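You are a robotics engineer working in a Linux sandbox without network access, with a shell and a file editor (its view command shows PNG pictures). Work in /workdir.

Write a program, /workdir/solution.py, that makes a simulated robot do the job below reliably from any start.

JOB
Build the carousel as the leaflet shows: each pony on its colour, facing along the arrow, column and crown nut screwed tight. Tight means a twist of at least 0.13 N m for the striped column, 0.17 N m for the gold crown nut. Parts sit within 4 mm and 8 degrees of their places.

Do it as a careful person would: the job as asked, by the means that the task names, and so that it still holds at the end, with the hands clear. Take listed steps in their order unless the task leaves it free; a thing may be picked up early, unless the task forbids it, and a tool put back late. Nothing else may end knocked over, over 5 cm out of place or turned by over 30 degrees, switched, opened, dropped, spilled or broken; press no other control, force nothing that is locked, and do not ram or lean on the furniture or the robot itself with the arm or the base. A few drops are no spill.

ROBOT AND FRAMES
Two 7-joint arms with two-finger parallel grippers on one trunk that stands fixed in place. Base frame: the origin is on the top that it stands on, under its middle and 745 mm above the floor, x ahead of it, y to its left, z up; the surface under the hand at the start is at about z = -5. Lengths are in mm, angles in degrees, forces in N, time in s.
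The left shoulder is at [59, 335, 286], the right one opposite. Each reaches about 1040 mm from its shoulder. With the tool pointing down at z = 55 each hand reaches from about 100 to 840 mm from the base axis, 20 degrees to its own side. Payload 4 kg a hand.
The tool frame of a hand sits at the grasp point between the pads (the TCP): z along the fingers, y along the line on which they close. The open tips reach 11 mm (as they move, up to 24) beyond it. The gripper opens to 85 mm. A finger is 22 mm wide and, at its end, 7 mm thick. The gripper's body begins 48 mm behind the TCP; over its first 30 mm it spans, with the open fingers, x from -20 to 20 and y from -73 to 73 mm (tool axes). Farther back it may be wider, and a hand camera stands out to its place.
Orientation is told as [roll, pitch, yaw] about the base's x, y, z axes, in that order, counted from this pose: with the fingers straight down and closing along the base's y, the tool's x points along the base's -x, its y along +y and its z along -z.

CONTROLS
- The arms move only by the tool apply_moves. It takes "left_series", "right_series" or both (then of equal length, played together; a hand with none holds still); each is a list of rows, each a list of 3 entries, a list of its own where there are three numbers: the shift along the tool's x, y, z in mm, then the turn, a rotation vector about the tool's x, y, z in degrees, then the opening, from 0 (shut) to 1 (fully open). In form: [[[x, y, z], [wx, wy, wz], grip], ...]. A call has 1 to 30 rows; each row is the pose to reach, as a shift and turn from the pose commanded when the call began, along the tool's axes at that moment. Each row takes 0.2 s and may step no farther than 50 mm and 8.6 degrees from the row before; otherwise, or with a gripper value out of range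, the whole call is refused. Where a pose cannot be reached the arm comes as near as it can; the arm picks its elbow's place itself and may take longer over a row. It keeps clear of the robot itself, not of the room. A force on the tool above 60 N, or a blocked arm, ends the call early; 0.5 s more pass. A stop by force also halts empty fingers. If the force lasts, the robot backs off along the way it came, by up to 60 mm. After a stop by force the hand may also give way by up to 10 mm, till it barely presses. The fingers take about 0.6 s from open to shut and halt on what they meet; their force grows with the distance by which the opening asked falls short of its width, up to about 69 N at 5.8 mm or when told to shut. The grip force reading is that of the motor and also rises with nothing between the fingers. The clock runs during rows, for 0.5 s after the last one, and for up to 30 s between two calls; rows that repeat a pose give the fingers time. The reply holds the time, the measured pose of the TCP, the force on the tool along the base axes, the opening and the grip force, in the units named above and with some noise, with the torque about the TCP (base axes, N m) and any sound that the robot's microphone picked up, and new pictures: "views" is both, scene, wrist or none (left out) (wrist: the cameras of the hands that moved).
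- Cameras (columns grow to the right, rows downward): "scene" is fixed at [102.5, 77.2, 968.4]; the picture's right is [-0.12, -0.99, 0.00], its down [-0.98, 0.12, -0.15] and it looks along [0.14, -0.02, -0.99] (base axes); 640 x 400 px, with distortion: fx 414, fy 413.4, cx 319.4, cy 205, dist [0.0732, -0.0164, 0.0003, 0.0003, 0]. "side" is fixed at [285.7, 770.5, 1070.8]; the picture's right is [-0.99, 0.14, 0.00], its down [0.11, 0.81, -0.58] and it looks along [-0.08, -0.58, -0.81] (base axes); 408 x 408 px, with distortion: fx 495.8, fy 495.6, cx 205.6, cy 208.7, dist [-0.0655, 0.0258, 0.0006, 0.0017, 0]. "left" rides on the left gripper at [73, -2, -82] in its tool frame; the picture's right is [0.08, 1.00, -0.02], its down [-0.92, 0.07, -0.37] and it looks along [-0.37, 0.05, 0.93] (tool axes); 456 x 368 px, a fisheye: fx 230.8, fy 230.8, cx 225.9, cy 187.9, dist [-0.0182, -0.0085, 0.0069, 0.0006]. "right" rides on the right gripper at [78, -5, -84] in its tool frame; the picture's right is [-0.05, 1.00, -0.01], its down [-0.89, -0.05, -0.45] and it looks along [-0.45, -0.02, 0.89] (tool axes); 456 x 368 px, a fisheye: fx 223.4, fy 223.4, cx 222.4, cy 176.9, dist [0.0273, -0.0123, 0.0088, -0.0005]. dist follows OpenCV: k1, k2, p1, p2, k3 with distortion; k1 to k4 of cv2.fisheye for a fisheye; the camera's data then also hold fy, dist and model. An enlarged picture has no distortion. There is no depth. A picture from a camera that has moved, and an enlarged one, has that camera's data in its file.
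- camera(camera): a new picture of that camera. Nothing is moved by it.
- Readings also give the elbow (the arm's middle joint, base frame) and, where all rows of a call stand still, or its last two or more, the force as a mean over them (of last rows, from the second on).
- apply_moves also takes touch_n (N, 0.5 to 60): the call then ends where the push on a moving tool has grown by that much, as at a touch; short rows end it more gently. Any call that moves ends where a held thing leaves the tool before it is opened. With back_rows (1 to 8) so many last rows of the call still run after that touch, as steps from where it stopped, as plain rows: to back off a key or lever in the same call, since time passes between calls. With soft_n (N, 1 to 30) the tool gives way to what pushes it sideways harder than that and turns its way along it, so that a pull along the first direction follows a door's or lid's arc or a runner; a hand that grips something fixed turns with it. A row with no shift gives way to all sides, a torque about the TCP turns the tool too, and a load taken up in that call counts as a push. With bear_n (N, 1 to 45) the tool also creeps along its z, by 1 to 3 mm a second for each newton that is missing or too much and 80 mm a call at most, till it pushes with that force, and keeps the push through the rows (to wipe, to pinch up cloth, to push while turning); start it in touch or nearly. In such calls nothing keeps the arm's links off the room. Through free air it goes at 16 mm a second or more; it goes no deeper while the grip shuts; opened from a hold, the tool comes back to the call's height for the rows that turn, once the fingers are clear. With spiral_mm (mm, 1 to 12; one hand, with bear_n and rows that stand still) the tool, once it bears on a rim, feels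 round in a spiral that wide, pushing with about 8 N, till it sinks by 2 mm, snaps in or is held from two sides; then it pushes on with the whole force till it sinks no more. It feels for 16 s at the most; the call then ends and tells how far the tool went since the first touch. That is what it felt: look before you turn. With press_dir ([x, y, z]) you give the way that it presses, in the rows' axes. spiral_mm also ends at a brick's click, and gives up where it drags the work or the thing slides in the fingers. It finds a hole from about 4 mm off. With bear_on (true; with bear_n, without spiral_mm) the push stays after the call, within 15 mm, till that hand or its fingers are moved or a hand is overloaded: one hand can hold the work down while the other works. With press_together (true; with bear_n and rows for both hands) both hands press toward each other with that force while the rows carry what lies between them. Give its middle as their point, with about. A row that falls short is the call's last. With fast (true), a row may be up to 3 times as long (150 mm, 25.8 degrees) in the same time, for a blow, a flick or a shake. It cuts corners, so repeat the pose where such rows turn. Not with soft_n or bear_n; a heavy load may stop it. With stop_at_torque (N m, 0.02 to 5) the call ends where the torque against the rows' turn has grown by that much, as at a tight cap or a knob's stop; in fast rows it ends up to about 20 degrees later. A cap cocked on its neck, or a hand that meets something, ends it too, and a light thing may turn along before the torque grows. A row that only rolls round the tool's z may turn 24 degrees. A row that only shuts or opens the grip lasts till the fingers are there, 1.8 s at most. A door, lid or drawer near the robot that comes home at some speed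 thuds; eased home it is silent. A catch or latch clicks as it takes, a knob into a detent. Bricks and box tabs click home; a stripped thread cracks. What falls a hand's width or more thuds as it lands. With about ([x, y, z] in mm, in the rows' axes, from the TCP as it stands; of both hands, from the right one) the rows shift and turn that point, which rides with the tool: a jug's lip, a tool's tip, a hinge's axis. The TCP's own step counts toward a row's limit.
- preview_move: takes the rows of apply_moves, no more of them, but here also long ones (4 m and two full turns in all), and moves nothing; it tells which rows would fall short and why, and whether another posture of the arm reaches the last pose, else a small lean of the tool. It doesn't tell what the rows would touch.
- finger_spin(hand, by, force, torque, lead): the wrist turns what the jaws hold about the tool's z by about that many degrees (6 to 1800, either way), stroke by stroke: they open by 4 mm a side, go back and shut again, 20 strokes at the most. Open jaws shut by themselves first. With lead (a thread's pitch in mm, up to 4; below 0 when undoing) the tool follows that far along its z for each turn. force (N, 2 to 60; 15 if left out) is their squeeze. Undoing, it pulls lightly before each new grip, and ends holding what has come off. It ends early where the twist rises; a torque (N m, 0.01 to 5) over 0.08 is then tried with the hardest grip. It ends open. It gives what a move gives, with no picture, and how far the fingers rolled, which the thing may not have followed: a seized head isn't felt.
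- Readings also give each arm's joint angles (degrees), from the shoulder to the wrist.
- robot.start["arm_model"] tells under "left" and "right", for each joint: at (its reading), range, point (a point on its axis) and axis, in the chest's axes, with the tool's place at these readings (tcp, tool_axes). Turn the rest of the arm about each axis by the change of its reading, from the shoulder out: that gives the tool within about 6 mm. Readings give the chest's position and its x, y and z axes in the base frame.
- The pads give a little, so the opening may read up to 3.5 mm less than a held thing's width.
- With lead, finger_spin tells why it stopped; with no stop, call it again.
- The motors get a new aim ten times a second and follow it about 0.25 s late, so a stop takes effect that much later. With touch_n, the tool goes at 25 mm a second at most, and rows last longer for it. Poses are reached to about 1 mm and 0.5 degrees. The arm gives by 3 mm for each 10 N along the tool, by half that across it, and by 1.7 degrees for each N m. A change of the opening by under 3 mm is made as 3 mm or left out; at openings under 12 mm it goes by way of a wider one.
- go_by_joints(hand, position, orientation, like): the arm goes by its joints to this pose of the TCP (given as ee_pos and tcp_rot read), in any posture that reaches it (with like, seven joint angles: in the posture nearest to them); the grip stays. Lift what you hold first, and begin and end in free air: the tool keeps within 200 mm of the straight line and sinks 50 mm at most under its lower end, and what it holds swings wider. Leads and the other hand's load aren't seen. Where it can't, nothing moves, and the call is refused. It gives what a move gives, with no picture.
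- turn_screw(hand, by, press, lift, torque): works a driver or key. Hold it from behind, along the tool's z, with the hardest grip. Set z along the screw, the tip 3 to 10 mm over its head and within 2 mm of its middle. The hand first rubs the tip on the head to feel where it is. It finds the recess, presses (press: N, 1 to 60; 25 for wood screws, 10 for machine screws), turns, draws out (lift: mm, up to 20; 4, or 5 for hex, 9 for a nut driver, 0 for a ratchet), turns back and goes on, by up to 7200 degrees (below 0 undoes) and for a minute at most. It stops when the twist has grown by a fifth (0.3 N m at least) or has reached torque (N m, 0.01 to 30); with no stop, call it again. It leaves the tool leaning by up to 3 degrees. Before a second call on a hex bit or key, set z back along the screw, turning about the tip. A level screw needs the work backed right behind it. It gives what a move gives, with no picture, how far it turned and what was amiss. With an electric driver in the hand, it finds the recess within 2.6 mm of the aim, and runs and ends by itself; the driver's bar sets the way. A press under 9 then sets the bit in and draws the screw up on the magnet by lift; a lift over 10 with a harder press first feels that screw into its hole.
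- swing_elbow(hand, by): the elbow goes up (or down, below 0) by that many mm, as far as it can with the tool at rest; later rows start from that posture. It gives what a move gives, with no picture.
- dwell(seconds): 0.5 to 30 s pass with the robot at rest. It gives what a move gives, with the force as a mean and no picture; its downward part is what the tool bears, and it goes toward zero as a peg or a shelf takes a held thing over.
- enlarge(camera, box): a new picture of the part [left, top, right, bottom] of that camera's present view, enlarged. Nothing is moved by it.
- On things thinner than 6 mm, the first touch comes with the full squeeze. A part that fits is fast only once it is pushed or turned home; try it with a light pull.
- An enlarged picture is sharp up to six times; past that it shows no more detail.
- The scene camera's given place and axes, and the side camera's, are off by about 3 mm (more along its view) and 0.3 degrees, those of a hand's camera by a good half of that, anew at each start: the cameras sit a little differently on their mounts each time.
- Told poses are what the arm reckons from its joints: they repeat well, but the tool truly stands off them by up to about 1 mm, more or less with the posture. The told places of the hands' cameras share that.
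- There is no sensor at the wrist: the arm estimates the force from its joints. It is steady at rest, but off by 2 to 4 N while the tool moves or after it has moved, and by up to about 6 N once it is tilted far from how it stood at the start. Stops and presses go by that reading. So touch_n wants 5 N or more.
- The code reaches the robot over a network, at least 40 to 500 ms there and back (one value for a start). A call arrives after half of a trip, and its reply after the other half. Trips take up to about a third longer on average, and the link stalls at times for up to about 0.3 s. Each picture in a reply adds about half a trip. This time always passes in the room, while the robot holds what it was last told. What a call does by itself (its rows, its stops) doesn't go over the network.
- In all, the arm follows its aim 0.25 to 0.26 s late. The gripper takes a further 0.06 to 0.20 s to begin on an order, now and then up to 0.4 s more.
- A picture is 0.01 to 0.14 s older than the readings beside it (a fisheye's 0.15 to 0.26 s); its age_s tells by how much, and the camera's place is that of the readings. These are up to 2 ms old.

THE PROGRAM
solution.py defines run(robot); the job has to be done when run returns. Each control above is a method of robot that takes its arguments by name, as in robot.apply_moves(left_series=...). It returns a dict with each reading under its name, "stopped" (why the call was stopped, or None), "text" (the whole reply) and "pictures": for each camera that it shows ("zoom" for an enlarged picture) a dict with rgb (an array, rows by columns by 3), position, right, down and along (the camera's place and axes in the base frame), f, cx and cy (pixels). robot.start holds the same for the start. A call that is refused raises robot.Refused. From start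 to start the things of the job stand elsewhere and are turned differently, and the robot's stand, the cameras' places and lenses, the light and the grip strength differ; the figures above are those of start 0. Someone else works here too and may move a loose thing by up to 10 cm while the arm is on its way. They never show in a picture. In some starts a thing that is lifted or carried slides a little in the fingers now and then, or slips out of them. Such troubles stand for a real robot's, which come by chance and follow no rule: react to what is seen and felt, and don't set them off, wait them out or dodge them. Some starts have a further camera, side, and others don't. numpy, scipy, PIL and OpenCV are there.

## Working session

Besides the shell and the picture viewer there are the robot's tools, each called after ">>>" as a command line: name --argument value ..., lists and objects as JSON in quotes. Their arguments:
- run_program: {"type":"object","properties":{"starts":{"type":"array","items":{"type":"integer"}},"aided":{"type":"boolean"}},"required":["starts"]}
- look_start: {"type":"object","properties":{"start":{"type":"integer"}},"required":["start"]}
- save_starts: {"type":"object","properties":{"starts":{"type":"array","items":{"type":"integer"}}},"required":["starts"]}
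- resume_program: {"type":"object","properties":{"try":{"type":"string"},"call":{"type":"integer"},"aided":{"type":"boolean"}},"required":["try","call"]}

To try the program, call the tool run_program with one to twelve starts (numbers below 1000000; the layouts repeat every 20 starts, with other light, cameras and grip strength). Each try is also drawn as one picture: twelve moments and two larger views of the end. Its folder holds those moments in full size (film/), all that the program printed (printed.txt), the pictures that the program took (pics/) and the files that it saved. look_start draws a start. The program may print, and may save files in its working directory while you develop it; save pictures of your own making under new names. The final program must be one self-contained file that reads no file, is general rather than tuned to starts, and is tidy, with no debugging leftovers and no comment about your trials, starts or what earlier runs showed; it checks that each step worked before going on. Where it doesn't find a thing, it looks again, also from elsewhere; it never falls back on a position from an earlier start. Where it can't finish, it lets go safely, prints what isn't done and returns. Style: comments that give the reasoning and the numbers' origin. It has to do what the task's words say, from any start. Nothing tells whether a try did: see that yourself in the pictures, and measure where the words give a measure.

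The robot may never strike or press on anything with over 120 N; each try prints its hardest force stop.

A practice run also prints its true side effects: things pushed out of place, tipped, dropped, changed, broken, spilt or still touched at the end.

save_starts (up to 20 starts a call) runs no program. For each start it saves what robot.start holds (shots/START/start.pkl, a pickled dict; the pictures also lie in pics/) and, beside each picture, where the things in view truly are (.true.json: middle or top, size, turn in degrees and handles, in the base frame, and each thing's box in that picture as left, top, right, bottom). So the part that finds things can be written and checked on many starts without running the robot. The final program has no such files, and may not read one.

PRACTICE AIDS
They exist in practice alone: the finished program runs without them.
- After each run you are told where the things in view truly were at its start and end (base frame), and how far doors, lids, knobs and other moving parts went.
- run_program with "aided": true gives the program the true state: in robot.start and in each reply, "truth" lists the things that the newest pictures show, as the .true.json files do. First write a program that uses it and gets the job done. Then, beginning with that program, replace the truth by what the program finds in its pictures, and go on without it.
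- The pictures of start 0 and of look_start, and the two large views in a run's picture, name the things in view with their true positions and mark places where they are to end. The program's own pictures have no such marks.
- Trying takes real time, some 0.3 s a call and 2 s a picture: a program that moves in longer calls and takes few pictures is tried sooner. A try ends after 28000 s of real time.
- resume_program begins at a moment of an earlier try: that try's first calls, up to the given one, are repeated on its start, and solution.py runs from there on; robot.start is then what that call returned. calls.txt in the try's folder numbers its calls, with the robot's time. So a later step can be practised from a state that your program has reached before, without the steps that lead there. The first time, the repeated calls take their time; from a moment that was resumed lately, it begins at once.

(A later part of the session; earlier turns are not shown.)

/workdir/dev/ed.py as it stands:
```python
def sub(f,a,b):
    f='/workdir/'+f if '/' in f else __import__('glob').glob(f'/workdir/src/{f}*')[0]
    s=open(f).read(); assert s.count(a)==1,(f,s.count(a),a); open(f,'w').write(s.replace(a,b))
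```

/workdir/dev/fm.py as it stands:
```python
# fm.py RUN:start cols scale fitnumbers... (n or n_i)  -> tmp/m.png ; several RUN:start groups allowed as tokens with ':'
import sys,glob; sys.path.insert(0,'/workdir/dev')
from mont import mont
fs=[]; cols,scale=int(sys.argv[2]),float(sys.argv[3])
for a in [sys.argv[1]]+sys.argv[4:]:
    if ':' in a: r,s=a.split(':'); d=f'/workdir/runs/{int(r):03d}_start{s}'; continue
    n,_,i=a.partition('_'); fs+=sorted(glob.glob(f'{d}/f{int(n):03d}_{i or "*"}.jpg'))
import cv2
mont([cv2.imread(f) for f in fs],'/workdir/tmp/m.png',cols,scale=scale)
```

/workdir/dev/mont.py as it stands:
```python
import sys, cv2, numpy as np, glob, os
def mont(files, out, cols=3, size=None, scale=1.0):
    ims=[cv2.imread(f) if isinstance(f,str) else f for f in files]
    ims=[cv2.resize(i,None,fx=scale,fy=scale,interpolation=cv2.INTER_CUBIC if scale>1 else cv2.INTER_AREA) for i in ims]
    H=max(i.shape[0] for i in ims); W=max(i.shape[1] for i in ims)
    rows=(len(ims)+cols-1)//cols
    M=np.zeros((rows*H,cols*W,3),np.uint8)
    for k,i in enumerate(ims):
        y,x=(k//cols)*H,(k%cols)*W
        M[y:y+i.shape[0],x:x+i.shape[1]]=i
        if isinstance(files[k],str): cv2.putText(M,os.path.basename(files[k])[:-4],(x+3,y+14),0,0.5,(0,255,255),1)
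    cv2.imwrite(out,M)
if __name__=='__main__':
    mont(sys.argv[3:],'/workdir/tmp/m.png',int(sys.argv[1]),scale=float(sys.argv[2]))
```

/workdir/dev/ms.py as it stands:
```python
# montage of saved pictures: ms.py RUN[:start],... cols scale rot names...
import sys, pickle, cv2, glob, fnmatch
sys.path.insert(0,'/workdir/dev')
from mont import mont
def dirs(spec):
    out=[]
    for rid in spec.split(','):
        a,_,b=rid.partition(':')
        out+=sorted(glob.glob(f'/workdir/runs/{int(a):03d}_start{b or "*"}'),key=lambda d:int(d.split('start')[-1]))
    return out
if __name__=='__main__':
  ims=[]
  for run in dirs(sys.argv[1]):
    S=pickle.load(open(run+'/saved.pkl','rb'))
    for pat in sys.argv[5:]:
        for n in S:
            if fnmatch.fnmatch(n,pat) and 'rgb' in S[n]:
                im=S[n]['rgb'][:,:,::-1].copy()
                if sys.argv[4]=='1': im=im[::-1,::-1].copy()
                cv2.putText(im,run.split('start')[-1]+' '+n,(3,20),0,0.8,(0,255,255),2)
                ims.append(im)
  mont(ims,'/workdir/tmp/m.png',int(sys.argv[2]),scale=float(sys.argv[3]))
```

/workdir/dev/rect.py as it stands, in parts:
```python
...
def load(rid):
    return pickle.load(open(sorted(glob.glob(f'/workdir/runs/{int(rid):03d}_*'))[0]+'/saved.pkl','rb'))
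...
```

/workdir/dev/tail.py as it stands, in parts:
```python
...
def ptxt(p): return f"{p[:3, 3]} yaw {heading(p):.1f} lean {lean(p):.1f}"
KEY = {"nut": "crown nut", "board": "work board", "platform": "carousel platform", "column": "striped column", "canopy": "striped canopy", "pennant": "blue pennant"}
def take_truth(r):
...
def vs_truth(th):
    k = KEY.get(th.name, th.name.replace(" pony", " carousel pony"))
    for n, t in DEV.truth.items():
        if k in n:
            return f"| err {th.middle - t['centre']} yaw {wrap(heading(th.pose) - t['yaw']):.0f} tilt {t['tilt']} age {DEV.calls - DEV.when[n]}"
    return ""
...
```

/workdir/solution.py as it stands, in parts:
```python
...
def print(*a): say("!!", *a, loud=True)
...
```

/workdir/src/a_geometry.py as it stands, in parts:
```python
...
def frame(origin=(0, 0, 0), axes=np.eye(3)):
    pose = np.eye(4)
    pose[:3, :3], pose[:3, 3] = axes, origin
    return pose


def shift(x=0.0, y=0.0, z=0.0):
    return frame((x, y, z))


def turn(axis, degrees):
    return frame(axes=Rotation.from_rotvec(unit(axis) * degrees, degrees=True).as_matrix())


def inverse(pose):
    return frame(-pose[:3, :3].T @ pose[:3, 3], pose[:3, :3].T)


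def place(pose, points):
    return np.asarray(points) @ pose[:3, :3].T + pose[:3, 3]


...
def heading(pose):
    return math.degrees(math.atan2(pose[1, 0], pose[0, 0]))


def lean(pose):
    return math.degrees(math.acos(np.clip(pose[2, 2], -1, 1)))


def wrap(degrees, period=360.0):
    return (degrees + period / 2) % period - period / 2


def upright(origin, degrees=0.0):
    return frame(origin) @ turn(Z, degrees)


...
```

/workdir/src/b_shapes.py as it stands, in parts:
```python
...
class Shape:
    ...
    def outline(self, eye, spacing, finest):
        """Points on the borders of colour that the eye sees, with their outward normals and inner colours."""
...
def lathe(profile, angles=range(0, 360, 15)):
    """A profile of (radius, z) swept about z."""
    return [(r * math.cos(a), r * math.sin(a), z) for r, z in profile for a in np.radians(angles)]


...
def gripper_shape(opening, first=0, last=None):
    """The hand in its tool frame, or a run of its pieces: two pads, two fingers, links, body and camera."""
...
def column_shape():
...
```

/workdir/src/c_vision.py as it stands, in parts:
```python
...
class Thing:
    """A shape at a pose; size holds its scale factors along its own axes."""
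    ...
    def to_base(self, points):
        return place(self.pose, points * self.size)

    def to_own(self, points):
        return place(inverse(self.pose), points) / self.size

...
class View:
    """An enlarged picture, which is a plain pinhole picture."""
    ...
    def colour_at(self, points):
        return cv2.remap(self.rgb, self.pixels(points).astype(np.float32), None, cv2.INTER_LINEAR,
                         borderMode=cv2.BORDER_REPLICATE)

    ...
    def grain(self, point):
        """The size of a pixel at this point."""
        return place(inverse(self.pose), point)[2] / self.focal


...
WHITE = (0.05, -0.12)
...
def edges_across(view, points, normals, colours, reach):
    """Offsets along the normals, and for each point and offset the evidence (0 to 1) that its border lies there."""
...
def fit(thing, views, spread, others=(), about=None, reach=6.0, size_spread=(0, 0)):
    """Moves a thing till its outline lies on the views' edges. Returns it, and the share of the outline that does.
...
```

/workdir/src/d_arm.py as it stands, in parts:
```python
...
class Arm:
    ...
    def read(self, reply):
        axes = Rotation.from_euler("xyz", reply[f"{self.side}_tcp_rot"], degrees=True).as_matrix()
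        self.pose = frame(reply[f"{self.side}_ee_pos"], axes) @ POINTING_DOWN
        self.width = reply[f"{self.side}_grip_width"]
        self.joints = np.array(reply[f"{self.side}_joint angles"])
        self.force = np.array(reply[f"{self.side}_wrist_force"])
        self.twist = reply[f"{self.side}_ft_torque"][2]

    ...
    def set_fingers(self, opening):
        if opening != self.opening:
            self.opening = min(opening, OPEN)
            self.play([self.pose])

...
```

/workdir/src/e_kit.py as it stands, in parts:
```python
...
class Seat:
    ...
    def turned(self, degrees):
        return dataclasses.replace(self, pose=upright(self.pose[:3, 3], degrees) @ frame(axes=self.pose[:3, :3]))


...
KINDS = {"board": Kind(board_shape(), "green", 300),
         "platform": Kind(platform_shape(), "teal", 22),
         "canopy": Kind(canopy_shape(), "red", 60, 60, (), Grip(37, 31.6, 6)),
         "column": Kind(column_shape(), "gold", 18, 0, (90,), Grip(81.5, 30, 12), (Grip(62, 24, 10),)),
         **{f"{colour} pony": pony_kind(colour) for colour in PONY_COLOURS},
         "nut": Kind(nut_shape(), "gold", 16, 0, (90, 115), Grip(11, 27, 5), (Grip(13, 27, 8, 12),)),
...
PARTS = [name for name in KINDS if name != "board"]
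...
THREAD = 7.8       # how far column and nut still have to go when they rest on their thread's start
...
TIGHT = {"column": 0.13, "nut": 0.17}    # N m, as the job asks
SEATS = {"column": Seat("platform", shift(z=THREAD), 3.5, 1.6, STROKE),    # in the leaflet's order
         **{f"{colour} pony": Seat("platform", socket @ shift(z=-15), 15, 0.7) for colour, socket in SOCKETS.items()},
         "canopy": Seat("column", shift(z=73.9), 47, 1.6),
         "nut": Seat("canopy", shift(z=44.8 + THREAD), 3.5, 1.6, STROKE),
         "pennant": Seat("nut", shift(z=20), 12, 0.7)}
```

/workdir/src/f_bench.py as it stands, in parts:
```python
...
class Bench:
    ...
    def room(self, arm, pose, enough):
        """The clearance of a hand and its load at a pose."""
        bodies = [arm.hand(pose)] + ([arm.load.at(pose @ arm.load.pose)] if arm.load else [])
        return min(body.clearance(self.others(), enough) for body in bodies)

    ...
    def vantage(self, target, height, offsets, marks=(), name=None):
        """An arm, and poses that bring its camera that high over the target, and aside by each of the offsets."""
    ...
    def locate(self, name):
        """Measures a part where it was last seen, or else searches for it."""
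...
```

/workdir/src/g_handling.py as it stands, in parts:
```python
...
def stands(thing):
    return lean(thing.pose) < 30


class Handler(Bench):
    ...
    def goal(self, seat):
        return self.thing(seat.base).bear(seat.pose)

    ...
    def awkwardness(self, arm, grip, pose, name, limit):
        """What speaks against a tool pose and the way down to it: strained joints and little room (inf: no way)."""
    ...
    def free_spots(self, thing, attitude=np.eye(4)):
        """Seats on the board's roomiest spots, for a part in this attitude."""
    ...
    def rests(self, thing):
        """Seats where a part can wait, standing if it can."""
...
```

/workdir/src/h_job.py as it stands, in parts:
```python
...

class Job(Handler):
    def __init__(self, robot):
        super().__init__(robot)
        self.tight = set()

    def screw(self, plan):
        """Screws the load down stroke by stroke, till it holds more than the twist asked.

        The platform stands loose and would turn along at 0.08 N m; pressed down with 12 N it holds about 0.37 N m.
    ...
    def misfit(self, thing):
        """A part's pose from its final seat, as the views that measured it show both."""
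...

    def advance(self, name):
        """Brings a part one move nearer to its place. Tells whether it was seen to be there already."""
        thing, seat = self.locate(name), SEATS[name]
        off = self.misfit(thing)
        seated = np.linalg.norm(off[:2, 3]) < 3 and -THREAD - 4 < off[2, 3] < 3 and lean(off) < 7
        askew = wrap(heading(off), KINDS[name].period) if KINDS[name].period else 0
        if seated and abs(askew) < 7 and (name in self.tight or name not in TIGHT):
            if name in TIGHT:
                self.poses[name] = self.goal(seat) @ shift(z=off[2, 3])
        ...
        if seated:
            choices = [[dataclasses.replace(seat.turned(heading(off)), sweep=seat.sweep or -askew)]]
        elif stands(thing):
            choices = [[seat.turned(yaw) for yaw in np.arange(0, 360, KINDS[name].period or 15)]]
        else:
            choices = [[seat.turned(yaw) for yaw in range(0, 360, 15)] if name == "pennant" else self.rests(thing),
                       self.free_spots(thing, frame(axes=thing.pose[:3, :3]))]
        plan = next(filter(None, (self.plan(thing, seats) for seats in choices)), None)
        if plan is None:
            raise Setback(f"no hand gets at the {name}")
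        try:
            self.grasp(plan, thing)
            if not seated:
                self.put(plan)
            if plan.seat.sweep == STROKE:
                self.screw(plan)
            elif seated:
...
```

```bash
cd /workdir; cat > dev/lg.sh <<'E'
#!/bin/bash
# lg.sh RUN START FROMCALL TOCALL [grep -E pattern] [exclude]
awk -v a=$3 -v b=$4 '{n=substr($0,2,4)+0} n>=a && n<=b' /workdir/runs/$(printf %03d $1)_start$2/log.txt | grep -E "${5:-.}" | grep -vE "${6:-bear_n|set_fingers.* 85.0 }" | sed 's/  */ /g; s/\[ /[/g; s/ \]/]/g' | cut -c1-190
E
chmod +x dev/lg.sh; dev/lg.sh 12 1 18 62; dev/lg.sh 12 1 50 254 "bear_n|release" zzz | sed -E 's/.*\[([0-9.]+) ([-0-9.]+) ([0-9.]+)\] yaw.* T ([-0-9.]+).*/\4/; s/.*release.*/|/' | tr '\n' ' '; echo; dev/lg.sh 12 2 8 32 "column"
```

```text
[18 35.9] fit#5 measure platform m=0.90 moved [0. -0. 0.] [335.7 11.2 24.3] yaw -78.9 lean 0.1 | err [-0.3 0.3 0.2] yaw 0 tilt 0 age 0
[18 35.9] fit#6 measure board m=0.12 moved [-2.4 3.8 5.6] [354.1 15.3 0.7] yaw -78.9 lean 0.2 | err [0.1 0.3 -1.4] yaw 0 tilt 0 age 0
[18 35.9] measure -> True size [0.927 0.927 1.]
[18 35.9] advance column
[18 35.9] measure column
[19 43.8] swing -> left [199.5 572. 380.2] yaw -29.9 lean 179.8 q [-54. -5. 6. 98. 0. 87. 90.] like [-60. -5. 0. 98. 0. 87. 90.]
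[20 49.2] swing -> right [337.3 -176.7 209.7] yaw 30.2 lean 180.0 q [28. 8. -1. 117. 0. 54. 1.] like [29. 8. 0. 117. -0. 54. 1.]
[24 52.1] fit#7 calibrate pads m=0.82 moved [1.2 -0.5 -1.4] [337.5 -176.2 210.3] yaw 30.2 lean 180.0 
[24 52.1] calibrate -> right [-0.4 0.3 0.6] 0.82
[29 57.2] fit#8 measure column m=0.66 moved [0. -0. 0.] [311.6 -113.6 2.] yaw 0.6 lean 0.3 | err [-0.3 -1.3 -0.6] yaw 61 tilt 0 age 0
[29 57.2] fit#9 measure board m=0.12 moved [-1.7 -2.1 -4.1] [352.4 13.2 -3.3] yaw -79.0 lean 0.2 | err [-1.6 -1.8 -5.3] yaw 0 tilt 0 age 0
[29 57.2] measure -> True size [0.927 0.927 1.022]
[29 57.2] misfit -> column [117.9 -47.7 -30.1] yaw 79.5 lean 0.4
[29 57.2] plan -> right tool [311.7 -113.2 97.] yaw 165.6 lean 179.7 to platform tool [335.5 11.1 127.3] yaw 161.1 lean 179.9 cpu 14
[29 57.2] grasp 
[30 64.3] set_fingers -> right 46.0 reads 45.9
[31 72.6] swing -> right [312. -112.8 172.4] yaw 165.6 lean 179.9 q [38. 14. -2. 118. 1. 48. 124.] like [41. 14. -0. 118. 0. 48. 124.]
[33 73.8] fit#10 sight column m=0.74 moved [1.2 0.9 0.1] [313. -112.2 2.] yaw 0.8 lean 0.2 | err [0.8 -0.3 -0.5] yaw 61 tilt 0 age 0
[33 73.8] fit#11 sight column m=0.74 moved [1.2 -1.3 0.1] [313. -112.2 2.] yaw 0.8 lean 0.2 | err [0.8 -0.3 -0.5] yaw 61 tilt 0 age 0
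[38 82.9] slide {'touch_n': 7.0} left [0.2 -0.2 0.1] [312.6 -112.2 100.] yaw 165.7 lean 179.8 F [1.9 1.2 0.] T 0.03 w 45.9
[43 88.7] set_fingers -> right 20.8 reads 26.4
[43 88.7] put 
[47 98.0] fit#12 aim column m=0.69 moved [-0.1 0. -0.1] [335.4 11.5 60.8] yaw -3.7 lean 0.5 | err [0.3 -0.1 -0.7] yaw 60 tilt 1 age 0
[47 98.0] fit#13 aim column m=0.67 moved [0.6 -0.2 2.7] [335.8 11.4 59.6] yaw -4.8 lean 0.6 | err [1. -0.3 -1.9] yaw 59 tilt 1 age 0
[47 98.0] fit#14 aim platform m=0.93 moved [1.2 -0.4 0.2] [336.9 10.8 24.5] yaw -79.0 lean 0.1 | err [0.9 -0.2 0.3] yaw 0 tilt 0 age 0
[47 98.0] fit#15 aim platform m=0.93 moved [1.2 -0.4 0.2] [336.9 10.8 24.5] yaw -79.0 lean 0.1 | err [0.9 -0.2 0.3] yaw 0 tilt 0 age 0
[50 101.3] fit#16 aim column m=0.70 moved [0.2 0. 0.5] [337. 10.9 45.8] yaw -4.5 lean 0.2 | err [-0.3 -0. -0.8] yaw 59 tilt 0 age 0
[50 101.3] fit#17 aim column m=0.70 moved [0.2 0. 0.5] [337. 10.9 45.8] yaw -4.5 lean 0.2 | err [-0.3 -0. -0.8] yaw 59 tilt 0 age 0
[50 101.3] fit#18 aim platform m=0.92 moved [-0.3 -0. 0.1] [336.6 10.8 24.6] yaw -79.0 lean 0.1 | err [0.6 -0.2 0.4] yaw 0 tilt 0 age 0
[50 101.3] fit#19 aim platform m=0.92 moved [-0.3 -0. 0.1] [336.6 10.8 24.6] yaw -79.0 lean 0.1 | err [0.6 -0.2 0.4] yaw 0 tilt 0 age 0
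[55 109.2] stopped: stopped in row 12 (right hand): the force on the tool changed by as much as was asked; the commanded pose now 
[55 109.2] slide {'touch_n': 7.0} left [-0.1 -0. -7.7] [337.1 10.9 126.6] yaw 161.9 lean 179.4 F [-0.1 -0.6 -0.7] T 0.03 w 26.4
[55 109.2] screw 
| | | | | | | | | | 
[8 8.1] spot -> column m=0.70 [283.7 -152.9 -3.9] yaw -0.1 lean 0.3| err [3.8 -3.2 -5.9] yaw -47 tilt 0 age 0
[19 42.0] advance column
[19 42.0] measure column
[25 49.8] fit#7 measure column m=0.54 moved [-0. -0. -0.] [279. -150. -1.7] yaw 2.8 lean 0.2 | err [-0.9 -0.1 -1.2] yaw -44 tilt 0 age 0
[25 49.8] spot -> column m=0.49 [279.6 -148.8 2.4] yaw 0.9 lean 0.7| err [-0.6 0.4 0.4] yaw -46 tilt 0 age 0
[25 49.8] fit#8 measure column m=0.54 moved [-0. 0. -0.] [279. -150. -1.7] yaw 2.9 lean 0.2 | err [-0.9 -0.1 -1.2] yaw -44 tilt 0 age 0
[25 49.8] spot -> column m=0.55 [279.6 -150.1 1.] yaw 1.0 lean 0.4| err [-0.9 -0.2 -1.] yaw -46 tilt 0 age 0
[25 49.8] fit#9 measure column m=0.54 moved [-0. 0. -0.] [279. -150. -1.7] yaw 2.9 lean 0.2 | err [-0.9 -0.1 -1.2] yaw -44 tilt 0 age 0
[27 53.9] spot -> column m=0.45 [278.5 -149.7 -2.5] yaw -1.1 lean 1.2| err [-2.9 0.4 -4.5] yaw -48 tilt 0 age 0
[27 53.9] measure column
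```

```bash
cd /workdir; sed -n '56,59p;71,80p;250,254p' runs/012_start1/calls.txt | cut -c1-250; dev/lg.sh 12 1 55 275 "" "bear_n|85.0 |release|46.0 " | cut -c1-150; python3 dev/fm.py 12:2 3 0.7 7 12:1 8 10 16; python3 - <<'E'
import pickle
D=pickle.load(open('/workdir/runs/012_start1/dump.pkl','rb'))
for k in ('platform','nut'):
  last=None
  for c,v in D['views'].items():
    for t in v['truth']:
        if k in t['name'] and t['centre']!=last: print(c,t['centre'],t['yaw'],end='; '); last=t['centre']
  print()
E
ls -l --time-style=full-iso runs/012_start*/log.txt runs/012_start*/solution.py runs/011_start0/{log.txt,solution.py}
```

```text
56 110.3 s apply_moves
57 111.5 s apply_moves
58 112.6 s apply_moves
59 113.8 s apply_moves
71 128.2 s apply_moves
72 129.2 s apply_moves
73 130.1 s apply_moves
74 131.5 s apply_moves
75 135.5 s apply_moves
76 137.3 s apply_moves
77 138.7 s apply_moves
78 139.9 s apply_moves
79 141.1 s apply_moves
80 142.3 s apply_moves
250 377.8 s dwell
251 378.1 s enlarge
252 379.7 s apply_moves
253 381.3 s apply_moves
254 383.4 s apply_moves
[55 109.2] stopped: stopped in row 12 (right hand): the force on the tool changed by as much as was asked; the commanded pose now 
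[55 109.2] slide {'touch_n': 7.0} left [-0.1 -0. -7.7] [337.1 10.9 126.6] yaw 161.9 lean 179.4 F [-0.1 -0.6 -0.7] T 0.03 w 26.4
[55 109.2] screw 
[76 137.3] set_fingers -> right 20.8 reads 27.3
[98 167.0] set_fingers -> right 20.8 reads 26.7
[119 195.1] set_fingers -> right 20.8 reads 26.4
[140 223.7] set_fingers -> right 20.8 reads 26.4
[161 251.7] set_fingers -> right 20.8 reads 26.4
[182 280.3] set_fingers -> right 20.8 reads 26.0
[203 307.6] set_fingers -> right 20.8 reads 27.3
[224 336.4] set_fingers -> right 20.8 reads 26.7
[245 364.6] set_fingers -> right 20.8 reads 26.7
[245 364.6] plan -> right tool [337. 11.4 116.8] yaw 161.7 lean 179.4 to board tool [448. 32. 91.5] yaw 176.0 lean 179.8 cpu 16
[245 364.6] put 
[248 373.4] swing -> right [448.2 31.5 176.1] yaw 175.7 lean 179.7 q [41. 36. -3. 80. 2. 64. 131.] like [43. 36. -0. 80. 0. 64. 133.]
[251 377.8] fit#20 aim column m=0.59 moved [3. -0.1 2.5] [450. 32.4 24.6] yaw 11.0 lean 0.6 | err [2.7 -0.7 -4.9] yaw -170 tilt 0 age 0
[251 377.8] fit#21 aim column m=0.65 moved [-0.5 0. 1.2] [448.9 32.4 27.3] yaw 11.8 lean 0.3 | err [1.3 -0.7 -2.3] yaw -169 tilt 0 age 0
[252 379.7] stopped: stopped in row 1 (right hand): the force on the tool changed by as much as was asked; the commanded pose now l
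[252 379.7] slide {'touch_n': 10.5} left [-1.1 -0.3 -21.] [447.8 32.4 117.3] yaw 176.2 lean 179.5 F [0.8 -0.4 -5.6] T 0.06 w 26.7
[252 379.7] !! stopped in row 1 (right hand): the force on the tool changed by as much as was asked; the commanded pose now lies on the row's line, as
[253 381.3] withdraw 
[254 383.4] !! the column does not come tight
[254 383.4] measure platform
[261 395.1] fit#22 measure platform m=0.02 moved [0. -0. -0.5] [347.3 9.1 34.3] yaw -82.8 lean 0.1 | err [-100.7 -23.8 10.2] yaw -18 tilt 0 age 0
[261 395.1] spot -> platform m=0.10 [463. -2.7 17.2] yaw -78.9 lean 3.1| err [15. -35.5 -7.] yaw -14 tilt 0 age 0
[261 395.1] fit#23 measure platform m=0.61 moved [0.2 -0. -0.5] [448.7 33. 22.2] yaw -63.9 lean 3.1 | err [0.6 0.2 -2.] yaw 1 tilt 0 age 0
[261 395.1] spot -> platform m=0.38 [452.6 36.8 14.4] yaw 62.9 lean 4.4| err [4.5 4.1 -9.8] yaw 128 tilt 0 age 0
[261 395.1] fit#24 measure platform m=0.34 moved [-0.1 -0. 0.3] [448.3 33.6 22.3] yaw 57.7 lean 4.4 | err [0.3 0.9 -1.9] yaw 123 tilt 0 age 0
[261 395.1] fit#25 measure board m=0.21 moved [3.5 4.1 6.1] [355.9 17.3 2.8] yaw -79.0 lean 0.2 | err [-0.1 1.3 0.8] yaw 0 tilt 0 age 0
[261 395.1] measure -> True size [0.922 0.922 1.022]
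[261 395.1] advance column
[261 395.1] measure column
[267 407.3] fit#26 measure column m=0.67 moved [0. -0. -0.] [448.5 32.8 28.3] yaw 14.4 lean 0.1 | err [0.4 -0.4 -0.8] yaw -167 tilt 0 age 0
[267 407.3] fit#27 measure board m=0.04 moved [2. 0.7 -1.] [358. 18. -2.9] yaw -79.1 lean 0.2 | err [2. 2. -4.8] yaw -0 tilt 0 age 0
[267 407.3] measure -> True size [0.922 0.922 1.028]
[267 407.3] fit#28 misfit platform m=0.52 moved [0.2 -1.6 3.7] [449. 31.5 25.9] yaw -63.4 lean 3.1 | err [0.9 -1.3 1.7] yaw 2 tilt 0 age 0
[267 407.3] misfit -> column [-1.5 0.2 -5.7] yaw 77.8 lean 3.0
[267 407.3] plan -> right tool [448.4 32.6 123.9] yaw 149.4 lean 179.9 to platform tool [451.6 26.6 129.3] yaw 149.5 lean 176.9 cpu 23
[267 407.3] grasp 
[269 412.6] swing -> right [448.2 32. 198.9] yaw 149.5 lean 179.8 q [44. 35. 1. 78. -1. 67. 107.] like [43. 35. -0. 78. -0. 67. 106.]
[271 413.8] fit#29 sight column m=0.68 moved [0.1 -0.4 0.1] [448.9 32.2 28.5] yaw 15.3 lean 0.3 | err [0.6 -0.8 -0.7] yaw -166 tilt 0 age 0
[271 413.8] fit#30 sight column m=0.68 moved [-2. 1.8 0.1] [448.9 32.2 28.4] yaw 15.3 lean 0.3 | err [0.6 -0.8 -0.7] yaw -166 tilt 0 age 0
11 [336.0, 11.0, 20.0] -79.0; 251 [448.0, 33.0, 20.0] -65.0; 483 [317.0, 10.0, 23.0] -71.0; 492 [318.0, 10.0, 20.0] -71.0; 706 [431.0, 4.0, 28.0] -63.0; 713 [431.0, 5.0, 20.0] -64.0; 
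3 [250.0, -86.0, 15.0] 156.0; 47 [247.0, -87.0, 15.0] -153.0; 50 [246.0, -88.0, 15.0] -154.0; 251 [144.0, -166.0, 9.0] 43.0; 
-rw-r--r-- 1 agent agent 25237 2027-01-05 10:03:43.663477268 +0000 runs/011_start0/log.txt
-rw-r--r-- 1 agent agent 72196 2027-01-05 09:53:10.267956228 +0000 runs/011_start0/solution.py
-rw-r--r-- 1 agent agent 10547 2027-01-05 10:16:22.867509290 +0000 runs/012_start0/log.txt
-rw-r--r-- 1 agent agent 72190 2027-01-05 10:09:49.978970737 +0000 runs/012_start0/solution.py
-rw-r--r-- 1 agent agent 20349 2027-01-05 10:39:02.907566654 +0000 runs/012_start1/log.txt
-rw-r--r-- 1 agent agent 72190 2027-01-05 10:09:56.495322048 +0000 runs/012_start1/solution.py
-rw-r--r-- 1 agent agent 26576 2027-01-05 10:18:22.555514338 +0000 runs/012_start2/log.txt
-rw-r--r-- 1 agent agent 72190 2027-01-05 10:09:51.103467701 +0000 runs/012_start2/solution.py
```

View /workdir/tmp/m.png

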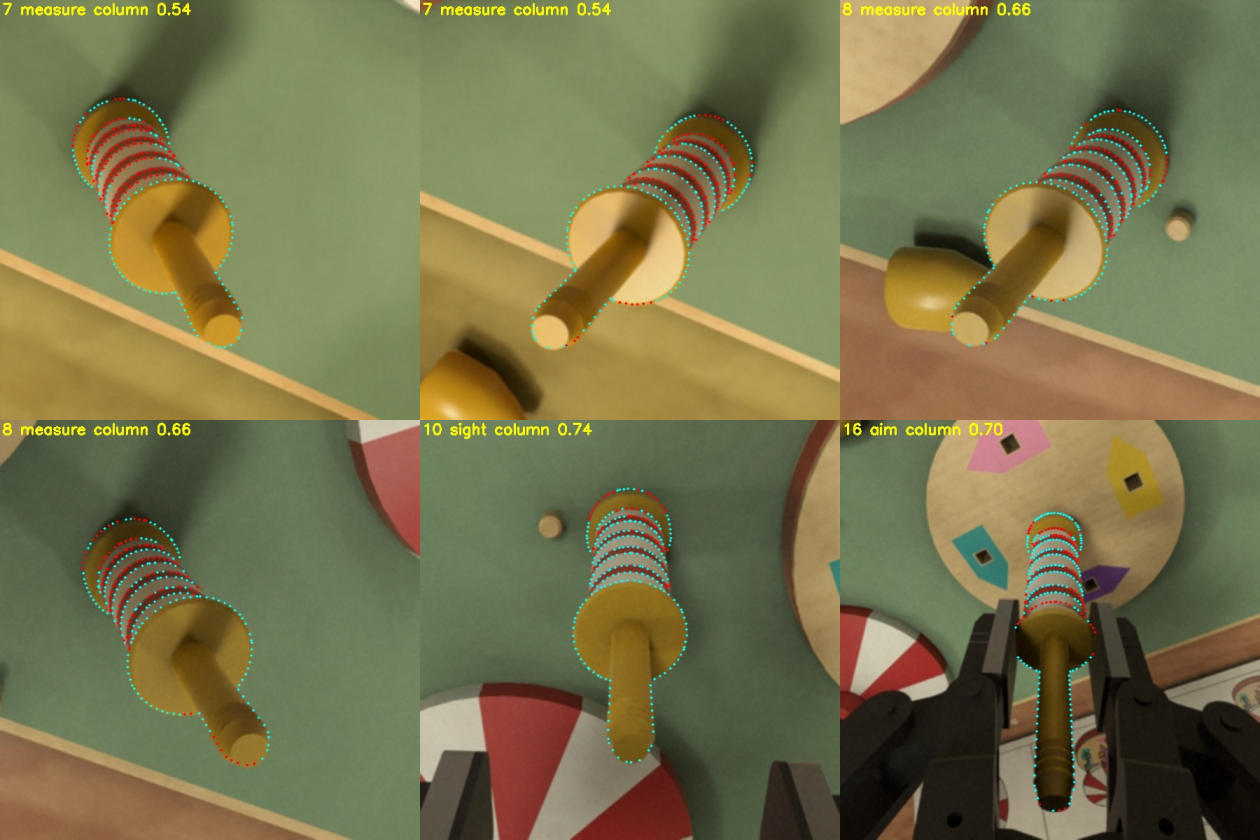

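```bash
cd /workdir; cat >> dev/lib.py <<'E'
def dump(run,start): return pickle.load(open(f'/workdir/runs/{run:03d}_start{start}/dump.pkl','rb'))
def dview(p):
    p=dict(p,rgb=cv2.imdecode(p['rgb'],1))
    return View(p,p['offset'],[Thing('hand',gripper_shape(round(p['width'])),p['tool'])] if p['tool'] is not None else [])
class FakeRobot:
    class Refused(Exception): pass
    def __init__(s,start): s.start=pickle.load(open(f'/workdir/shots/{start%20}/start.pkl','rb'))
def fakejob(start,st):
    j=Job(FakeRobot(start)); j.poses,j.size,j.built=dict(st['poses']),st['size'],list(st['built']); return j
E
cat > dev/t10.py <<'E'
exec(open('/workdir/dev/lib.py').read())
ims=[]
for run,start,calls,pos in [(12,2,(22,25),(279,-150,-1.7)),(12,1,(26,29),(311.6,-113.6,2)),(11,0,(180,183),(290.4,67.7,21.4)),(11,0,(26,29),(254.5,-85.7,0))]:
    D=dump(run,start); V=[dview(D['views'][c]) for c in calls]; size=D['views'][calls[0]]['state']['size']
    th,m=fit(Thing('column',column_shape(),upright(pos),size),V,[3,3,3,2,2,0],reach=3,size_spread=(0,.05)); print(run,start,m,th.size)
    for v in V:
        P,N,col,_=th.outline(v,1.0); z=th.to_own(P)[:,2]
        off,ev=edges_across(v,P,N,col,1.0); k=ev.argmax(1); o=off[np.arange(len(k)),k]; e=ev.max(1)
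        rgb=v.colour_at((P-0.7*N)[:,None])[:,0]; L=np.log(rgb+10)
        for c in ('gold','white','red'):
            s=col==c; print('  ',c,s.sum(),'off %.2f +- %.2f'%(np.median(o[s]),o[s].std()),'ev %.2f'%e[s].mean(),'hue',np.median(np.c_[L[s,0]-L[s,1]-WHITE[0],L[s,2]-L[s,1]-WHITE[1]],0),end=';')
        print(' grain %.2f'%v.grain(th.middle),v.rgb.shape)
E
python3 dev/t10.py
```

```text
12 2 0.529751350917341 [0.94 0.94 1.04]
   gold 177 off 0.02 +- 0.37 ev 0.97 hue [ 0.22 -1.  ];   white 146 off 0.18 +- 0.21 ev 0.54 hue [ 0.1  -0.25];   red 114 off 0.29 +- 0.22 ev 0.19 hue [ 0.52 -0.36]; grain 0.23 (456, 456, 3)
   gold 180 off -0.06 +- 0.33 ev 0.93 hue [ 0.18 -0.72];   white 154 off 0.02 +- 0.20 ev 0.69 hue [ 0.08 -0.21];   red 112 off 0.13 +- 0.17 ev 0.22 hue [ 0.55 -0.34]; grain 0.23 (456, 456, 3)
12 1 0.6420485901438592 [0.93 0.93 1.02]
   gold 179 off -0.04 +- 0.33 ev 0.92 hue [ 0.12 -0.59];   white 152 off 0.10 +- 0.19 ev 0.91 hue [ 0.02 -0.14];   red 110 off 0.26 +- 0.16 ev 0.44 hue [ 0.47 -0.19]; grain 0.22 (456, 456, 3)
   gold 177 off -0.03 +- 0.37 ev 0.94 hue [ 0.16 -0.71];   white 146 off -0.03 +- 0.22 ev 0.90 hue [ 0.05 -0.15];   red 115 off 0.13 +- 0.16 ev 0.37 hue [ 0.49 -0.23]; grain 0.22 (456, 456, 3)
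11 0 0.5101616032078468 [1. 1. 1.]
   gold 161 off 0.00 +- 0.47 ev 0.89 hue [ 0.28 -0.57];   white 111 off 0.10 +- 0.30 ev 0.44 hue [ 0.22 -0.16];   red 77 off 0.37 +- 0.13 ev 0.37 hue [ 0.44 -0.23]; grain 0.23 (456, 456, 3)
   gold 164 off -0.02 +- 0.51 ev 0.94 hue [ 0.29 -0.75];   white 109 off -0.20 +- 0.25 ev 0.54 hue [ 0.2  -0.13];   red 77 off 0.07 +- 0.19 ev 0.43 hue [ 0.53 -0.24]; grain 0.23 (456, 456, 3)
11 0 0.6615135807136356 [1. 1. 1.]
   gold 162 off 0.05 +- 0.29 ev 0.97 hue [ 0.22 -0.61];   white 104 off -0.00 +- 0.26 ev 0.87 hue [ 0.11 -0.1 ];   red 76 off 0.18 +- 0.07 ev 0.47 hue [ 0.42 -0.16]; grain 0.23 (456, 456, 3)
   gold 164 off 0.02 +- 0.40 ev 0.97 hue [ 0.27 -0.76];   white 109 off 0.05 +- 0.25 ev 0.82 hue [ 0.13 -0.13];   red 75 off 0.25 +- 0.09 ev 0.43 hue [ 0.43 -0.2 ]; grain 0.23 (456, 456, 3)
```

```bash
cd /workdir; python3 - <<'E'
import sys; sys.path.insert(0,'dev')
from ed import sub
sub('b_','''                  *[(colour, lathe([(12, low), (12, high)]))
                    for colour, (low, high) in zip(itertools.cycle(("white", "red")), bands)],''','''                  *[(colour, lathe([(radius, low), (radius, high)]))
                    for (colour, radius), (low, high) in zip(itertools.cycle([("cream", 12), ("brick", 12.2)]), bands)],''')
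sub('c_','''HUES = {"blue": (-0.38, 0.45), "gold": (0.2, -0.66), "green": (-0.17, -0.17), "pink": (0.38, 0.15),
        "purple": (0.24, 0.42), "red": (0.75, 0.05), "teal": (-0.58, -0.05), "white": (0.02, -0.03),
        "wood": (0.11, -0.21), "yellow": (0.16, -0.75)}''','''HUES = {"blue": (-0.38, 0.45), "brick": (0.5, -0.17), "cream": (0.09, -0.11), "gold": (0.2, -0.66),
        "green": (-0.17, -0.17), "pink": (0.38, 0.15), "purple": (0.24, 0.42), "red": (0.75, 0.05),
        "teal": (-0.58, -0.05), "white": (0.02, -0.03), "wood": (0.11, -0.21), "yellow": (0.16, -0.75)}''')
sub('f_','''        for arm, yaw, rise in itertools.product(self.arms, range(0, 360, 30), (0, 50, 100)):''','''        for arm, yaw, rise, slant in itertools.product(self.arms, range(0, 360, 45), (0, 50, 100), (0.05, 0.35, 0.65)):''')
sub('f_','''frame((0.3 * height, offset, 0)''','''frame((slant * height, offset, 0)''')
sub('f_','''                    + 2 * (arm in self.parked) -''','''                    + 6 * abs(slant - 0.35) + 4 * (arm in self.parked) -''')
sub('g_','''        best, least = None, 40
''','''        best, least, known = None, 40, {}
''')
sub('g_','''                        worst = max(worst, self.awkwardness(arm, grip, goal @ turn(Z, angle) @ hold, thing.name, least - cost))''','''                        pose = goal @ turn(Z, angle) @ hold
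                        key = (arm, *pose.round(1).flat)
                        if key not in known:
                            known[key] = self.awkwardness(arm, grip, pose, thing.name, least - first)
                        worst = max(worst, known[key])''')
E
cat > dev/tplan.py <<'E'
exec(open('/workdir/dev/lib.py').read())
KEY = {"nut": "crown nut", "board": "work board", "platform": "carousel platform", "column": "striped column", "canopy": "striped canopy", "pennant": "blue pennant"}
def layout(s,rng):
    T={}
    for f in glob.glob(f'/workdir/shots/{s}/pics/*.true.json'):
        for t in json.load(open(f))['things']: T[t['name']]=t
    g=lambda n: next((t for k,t in T.items() if KEY.get(n,n.replace(' pony',' carousel pony')) in k),None)
    j=Job(FakeRobot(s)); sx=g('board')['size'][0]/660; j.size=np.array([sx,sx,g('column')['size'][2]/130]); j.parked=set(j.arms)
    zb=g('column')['centre'][2]-65*j.size[2]
    j.poses['board']=upright([*g('board')['centre'][:2],zb],g('board')['yaw'])
    for n in PARTS:
        t=g(n)
        if t is None: continue
        R=upright((0,0,0),t['yaw'])
        if t['tilt']>30: R=upright((0,0,0),rng.uniform(0,360))@turn(X,min(t['tilt'],115)*rng.choice([-1,1]))
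        th=j.thing(n,R); P=frame(t['centre']-th.middle)@R
        if t['tilt']>30:
            b=j.thing('board').to_own(np.array(t['centre'])); fl=zb-(0 if abs(b[0])<330 and abs(b[1])<140 else 5.7)
            P[2,3]+=fl-j.thing(n,P).to_base(th.shape.corners)[:,2].min()
        j.poses[n]=P
    return j
def ptxt(p): return f"{p[:3,3].round()} y{heading(p):.0f} l{180-lean(p):.0f}"
if __name__=='__main__':
  rng=np.random.default_rng(int(sys.argv[1]))
  for s in eval(sys.argv[2]):
    j=layout(s,rng); out=[]
    for n in SEATS:
        for k in range(4):
            if n not in j.poses: break
            th=j.thing(n); t0=time.time(); c=th.to_base(th.shape.corners)
            try: j.vantage(th.middle,165+np.ptp(c[:,2])/2,(-60,60),c[::5],n)
            except Setback: out.append('NOLOOK')
            t1=time.time()
            off=inverse(j.goal(SEATS[n]))@th.pose
            p=j.choose(th,off); t2=time.time()
            if p is None: out.append(f'{n[:3]}:NOPLAN({t2-t1:.0f}s)'); break
            g=j.goal(p.seat)
            out.append(f'{n[:3]}:{p.arm.side[0]}{180-lean(th.pose@p.hold):.0f}>{p.seat.base[:2]}{"_" if lean(g)>30 else ""}({t1-t0:.1f}+{t2-t1:.1f})')
            j.poses[n]=g@turn(Z,p.seat.sweep*(n=='pennant'))
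            if p.seat.base!='board' and (n!='pennant' or abs(wrap(heading(j.poses[n])-heading(j.goal(SEATS[n]))))<7): break
        j.poses[n]=j.goal(SEATS[n])@shift(z=-THREAD*(n in TIGHT)); j.built.append(n)
    print(s,' '.join(out),flush=True)
E
python3 - <<'E'
import sys; sys.path.insert(0,'/workdir/dev')
from ed import sub
s=open('/workdir/src/h_job.py').read()
a=s.index("    def advance(self, name):"); b=s.index("        if plan is None:")
s=s[:a]+'''    def choose(self, thing, off):
        """The plan for a part's next move: a turn in its seat, into its seat, upright, or else to where there is room."""
        name, seat = thing.name, SEATS[thing.name]
        if sits(off):
            return self.plan(thing, [dataclasses.replace(seat.turned(heading(off)), sweep=seat.sweep or -askew(name, off))])
        if stands(thing):
            return (self.plan(thing, [seat.turned(yaw) for yaw in np.arange(0, 360, KINDS[name].period or 15)])
                    or self.plan(thing, self.rests(thing)))
        return (self.plan(thing, self.rests(thing))
                or self.plan(thing, self.free_spots(thing, frame(axes=thing.pose[:3, :3]))))

    def advance(self, name):
        """Brings a part one move nearer to its place. Tells whether it was seen to be there already."""
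        thing, seat = self.locate(name), SEATS[name]
        off = self.misfit(thing)
        seated = sits(off)
        if seated and abs(askew(name, off)) < 7 and (name in self.tight or name not in TIGHT):
            if name in TIGHT:
                self.poses[name] = self.goal(seat) @ shift(z=off[2, 3])
            return True
        plan = self.choose(thing, off)
'''+s[b:]
s=s.replace('''class Job(Handler):''','''def sits(off):
    """Whether a part at this pose from its seat is in it, by a margin to the 4 mm and 8 degrees allowed."""
    return np.linalg.norm(off[:2, 3]) < 3 and -THREAD - 4 < off[2, 3] < 3 and lean(off) < 7


def askew(name, off):
    return wrap(heading(off), KINDS[name].period) if KINDS[name].period else 0


class Job(Handler):''')
open('/workdir/src/h_job.py','w').write(s)
E
(timeout 550 python3 dev/tplan.py 0 "range(0,6)" > tmp/a.txt 2>&1 &  timeout 550 python3 dev/tplan.py 1 "range(10,16)" > tmp/b.txt 2>&1; wait); cat tmp/a.txt tmp/b.txt
```

```text
0 col:r0>pl(0.1+0.7) tea:r0>pl(0.0+0.2) pur:r0>pl(0.1+0.4) pin:r0>pl(0.1+0.2) yel:NOPLAN(0s) can:l0>co(0.1+0.4) nut:l0>ca(0.1+0.4) pen:r12>bo_(0.1+1.1) pen:r12>bo_(0.1+1.0) pen:r12>bo_(0.1+0.8) pen:r12>bo_(0.1+1.0)
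1 col:l0>pl(0.1+0.6) tea:l0>pl(0.1+0.4) pur:l0>pl(0.1+0.4) pin:r0>pl(0.1+0.2) yel:l0>pl(0.0+0.4) can:l0>co(0.1+0.4) nut:l15>bo_(0.1+0.6) nut:l30>bo(0.1+1.5) nut:l0>ca(0.1+0.8) pen:NOPLAN(0s)
2 col:l0>pl(0.1+0.6) tea:r0>pl(0.1+0.4) pur:r0>pl(0.1+0.4) pin:r0>pl(0.1+0.2) yel:r0>pl(0.1+0.3) can:r0>co(0.1+0.5) nut:l0>bo_(0.1+0.7) nut:l30>bo(0.1+0.7) nut:l0>ca(0.1+0.6) pen:r6>bo_(0.1+0.6) pen:r6>bo_(0.1+0.8) pen:r6>bo_(0.1+1.0) pen:r6>bo_(0.1+0.8)
3 col:l0>pl(0.1+0.5) tea:r0>pl(0.1+0.2) pur:r0>pl(0.1+0.3) pin:l0>pl(0.1+0.4) yel:r0>pl(0.0+0.3) can:r0>co(0.1+0.4) nut:l30>bo(0.1+0.7) nut:l0>ca(0.1+0.4) pen:NOPLAN(0s)
4 col:l0>pl(0.1+0.3) tea:l0>pl(0.1+0.4) pur:l0>pl(0.1+0.4) pin:l0>pl(0.1+0.4) yel:l0>pl(0.1+0.4) can:l0>co(0.0+0.3) nut:l7>bo_(0.1+0.3) nut:l22>bo_(0.1+0.9) nut:l7>bo_(0.1+0.9) nut:l7>bo_(0.1+0.7) pen:NOPLAN(0s)
5 col:l0>pl(0.1+0.4) tea:r0>pl(0.1+0.4) pur:r0>pl(0.1+0.4) pin:r0>pl(0.1+0.4) yel:r0>pl(0.1+0.4) can:r0>co(0.1+0.6) nut:l13>bo_(0.1+1.0) nut:l28>bo(0.1+0.6) nut:l0>ca(0.1+0.4) pen:NOPLAN(0s)
10 col:l0>pl(0.1+0.7) tea:r0>pl(0.1+0.3) pur:r0>pl(0.0+0.4) pin:r0>pl(0.0+0.1) yel:l0>pl(0.0+0.2) can:l0>co(0.1+0.4) nut:l0>bo_(0.1+1.1) nut:r45>bo(0.1+1.3) nut:r0>ca(0.1+0.8) pen:l12>bo_(0.1+1.3) pen:l12>bo_(0.1+0.6) pen:l12>bo_(0.1+1.5) pen:l12>bo_(0.1+0.9)
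11 col:l0>pl(0.1+0.6) tea:r0>pl(0.1+0.2) pur:r0>pl(0.1+0.4) pin:r0>pl(0.0+0.1) yel:r0>pl(0.0+0.2) can:l0>co(0.1+0.4) nut:l42>bo(0.1+1.0) nut:r0>ca(0.1+0.6) pen:r21>bo_(0.1+0.6) pen:r6>bo_(0.1+0.7) pen:r6>bo_(0.1+0.5) pen:r6>bo_(0.1+0.4)
12 col:l0>pl(0.1+0.5) tea:l0>pl(0.1+0.4) pur:r0>pl(0.1+0.4) pin:l0>pl(0.1+0.4) yel:l0>pl(0.1+0.4) can:l0>co(0.0+0.4) nut:l27>bo(0.1+0.5) nut:l0>ca(0.1+0.3) pen:NOPLAN(0s)
13 col:r0>pl(0.1+0.7) tea:r0>pl(0.1+0.3) pur:r0>pl(0.1+0.4) pin:r0>pl(0.1+0.2) yel:r0>pl(0.1+0.5) can:r0>co(0.0+0.4) nut:r0>bo_(0.1+0.8) nut:r0>bo_(0.1+0.8) nut:r0>bo_(0.1+0.8) nut:r0>bo_(0.1+0.8) pen:NOPLAN(0s)
14 col:r0>pl(0.1+0.6) tea:r0>pl(0.1+0.2) pur:r0>pl(0.1+0.4) pin:r0>pl(0.0+0.4) yel:r0>pl(0.1+0.4) can:r0>co(0.0+0.3) nut:l43>bo(0.1+0.7) nut:l0>ca(0.1+0.4) pen:r0>bo_(0.1+0.5) pen:r0>bo_(0.1+0.6) pen:r0>bo_(0.1+0.4) pen:r15>bo_(0.1+0.7)
15 col:r0>pl(0.1+0.6) tea:r0>pl(0.1+0.4) pur:r0>pl(0.0+0.4) pin:r0>pl(0.1+0.4) yel:r0>pl(0.0+0.4) can:r0>co(0.1+0.5) nut:l1>bo_(0.1+0.7) nut:l14>bo_(0.1+0.8) nut:l14>bo_(0.1+0.8) nut:l14>bo_(0.1+0.8) pen:r12>bo_(0.1+1.4) pen:r3>bo_(0.1+1.7) pen:r3>bo_(0.1+3.7) pen:r12>bo_(0.1+2.1)
```

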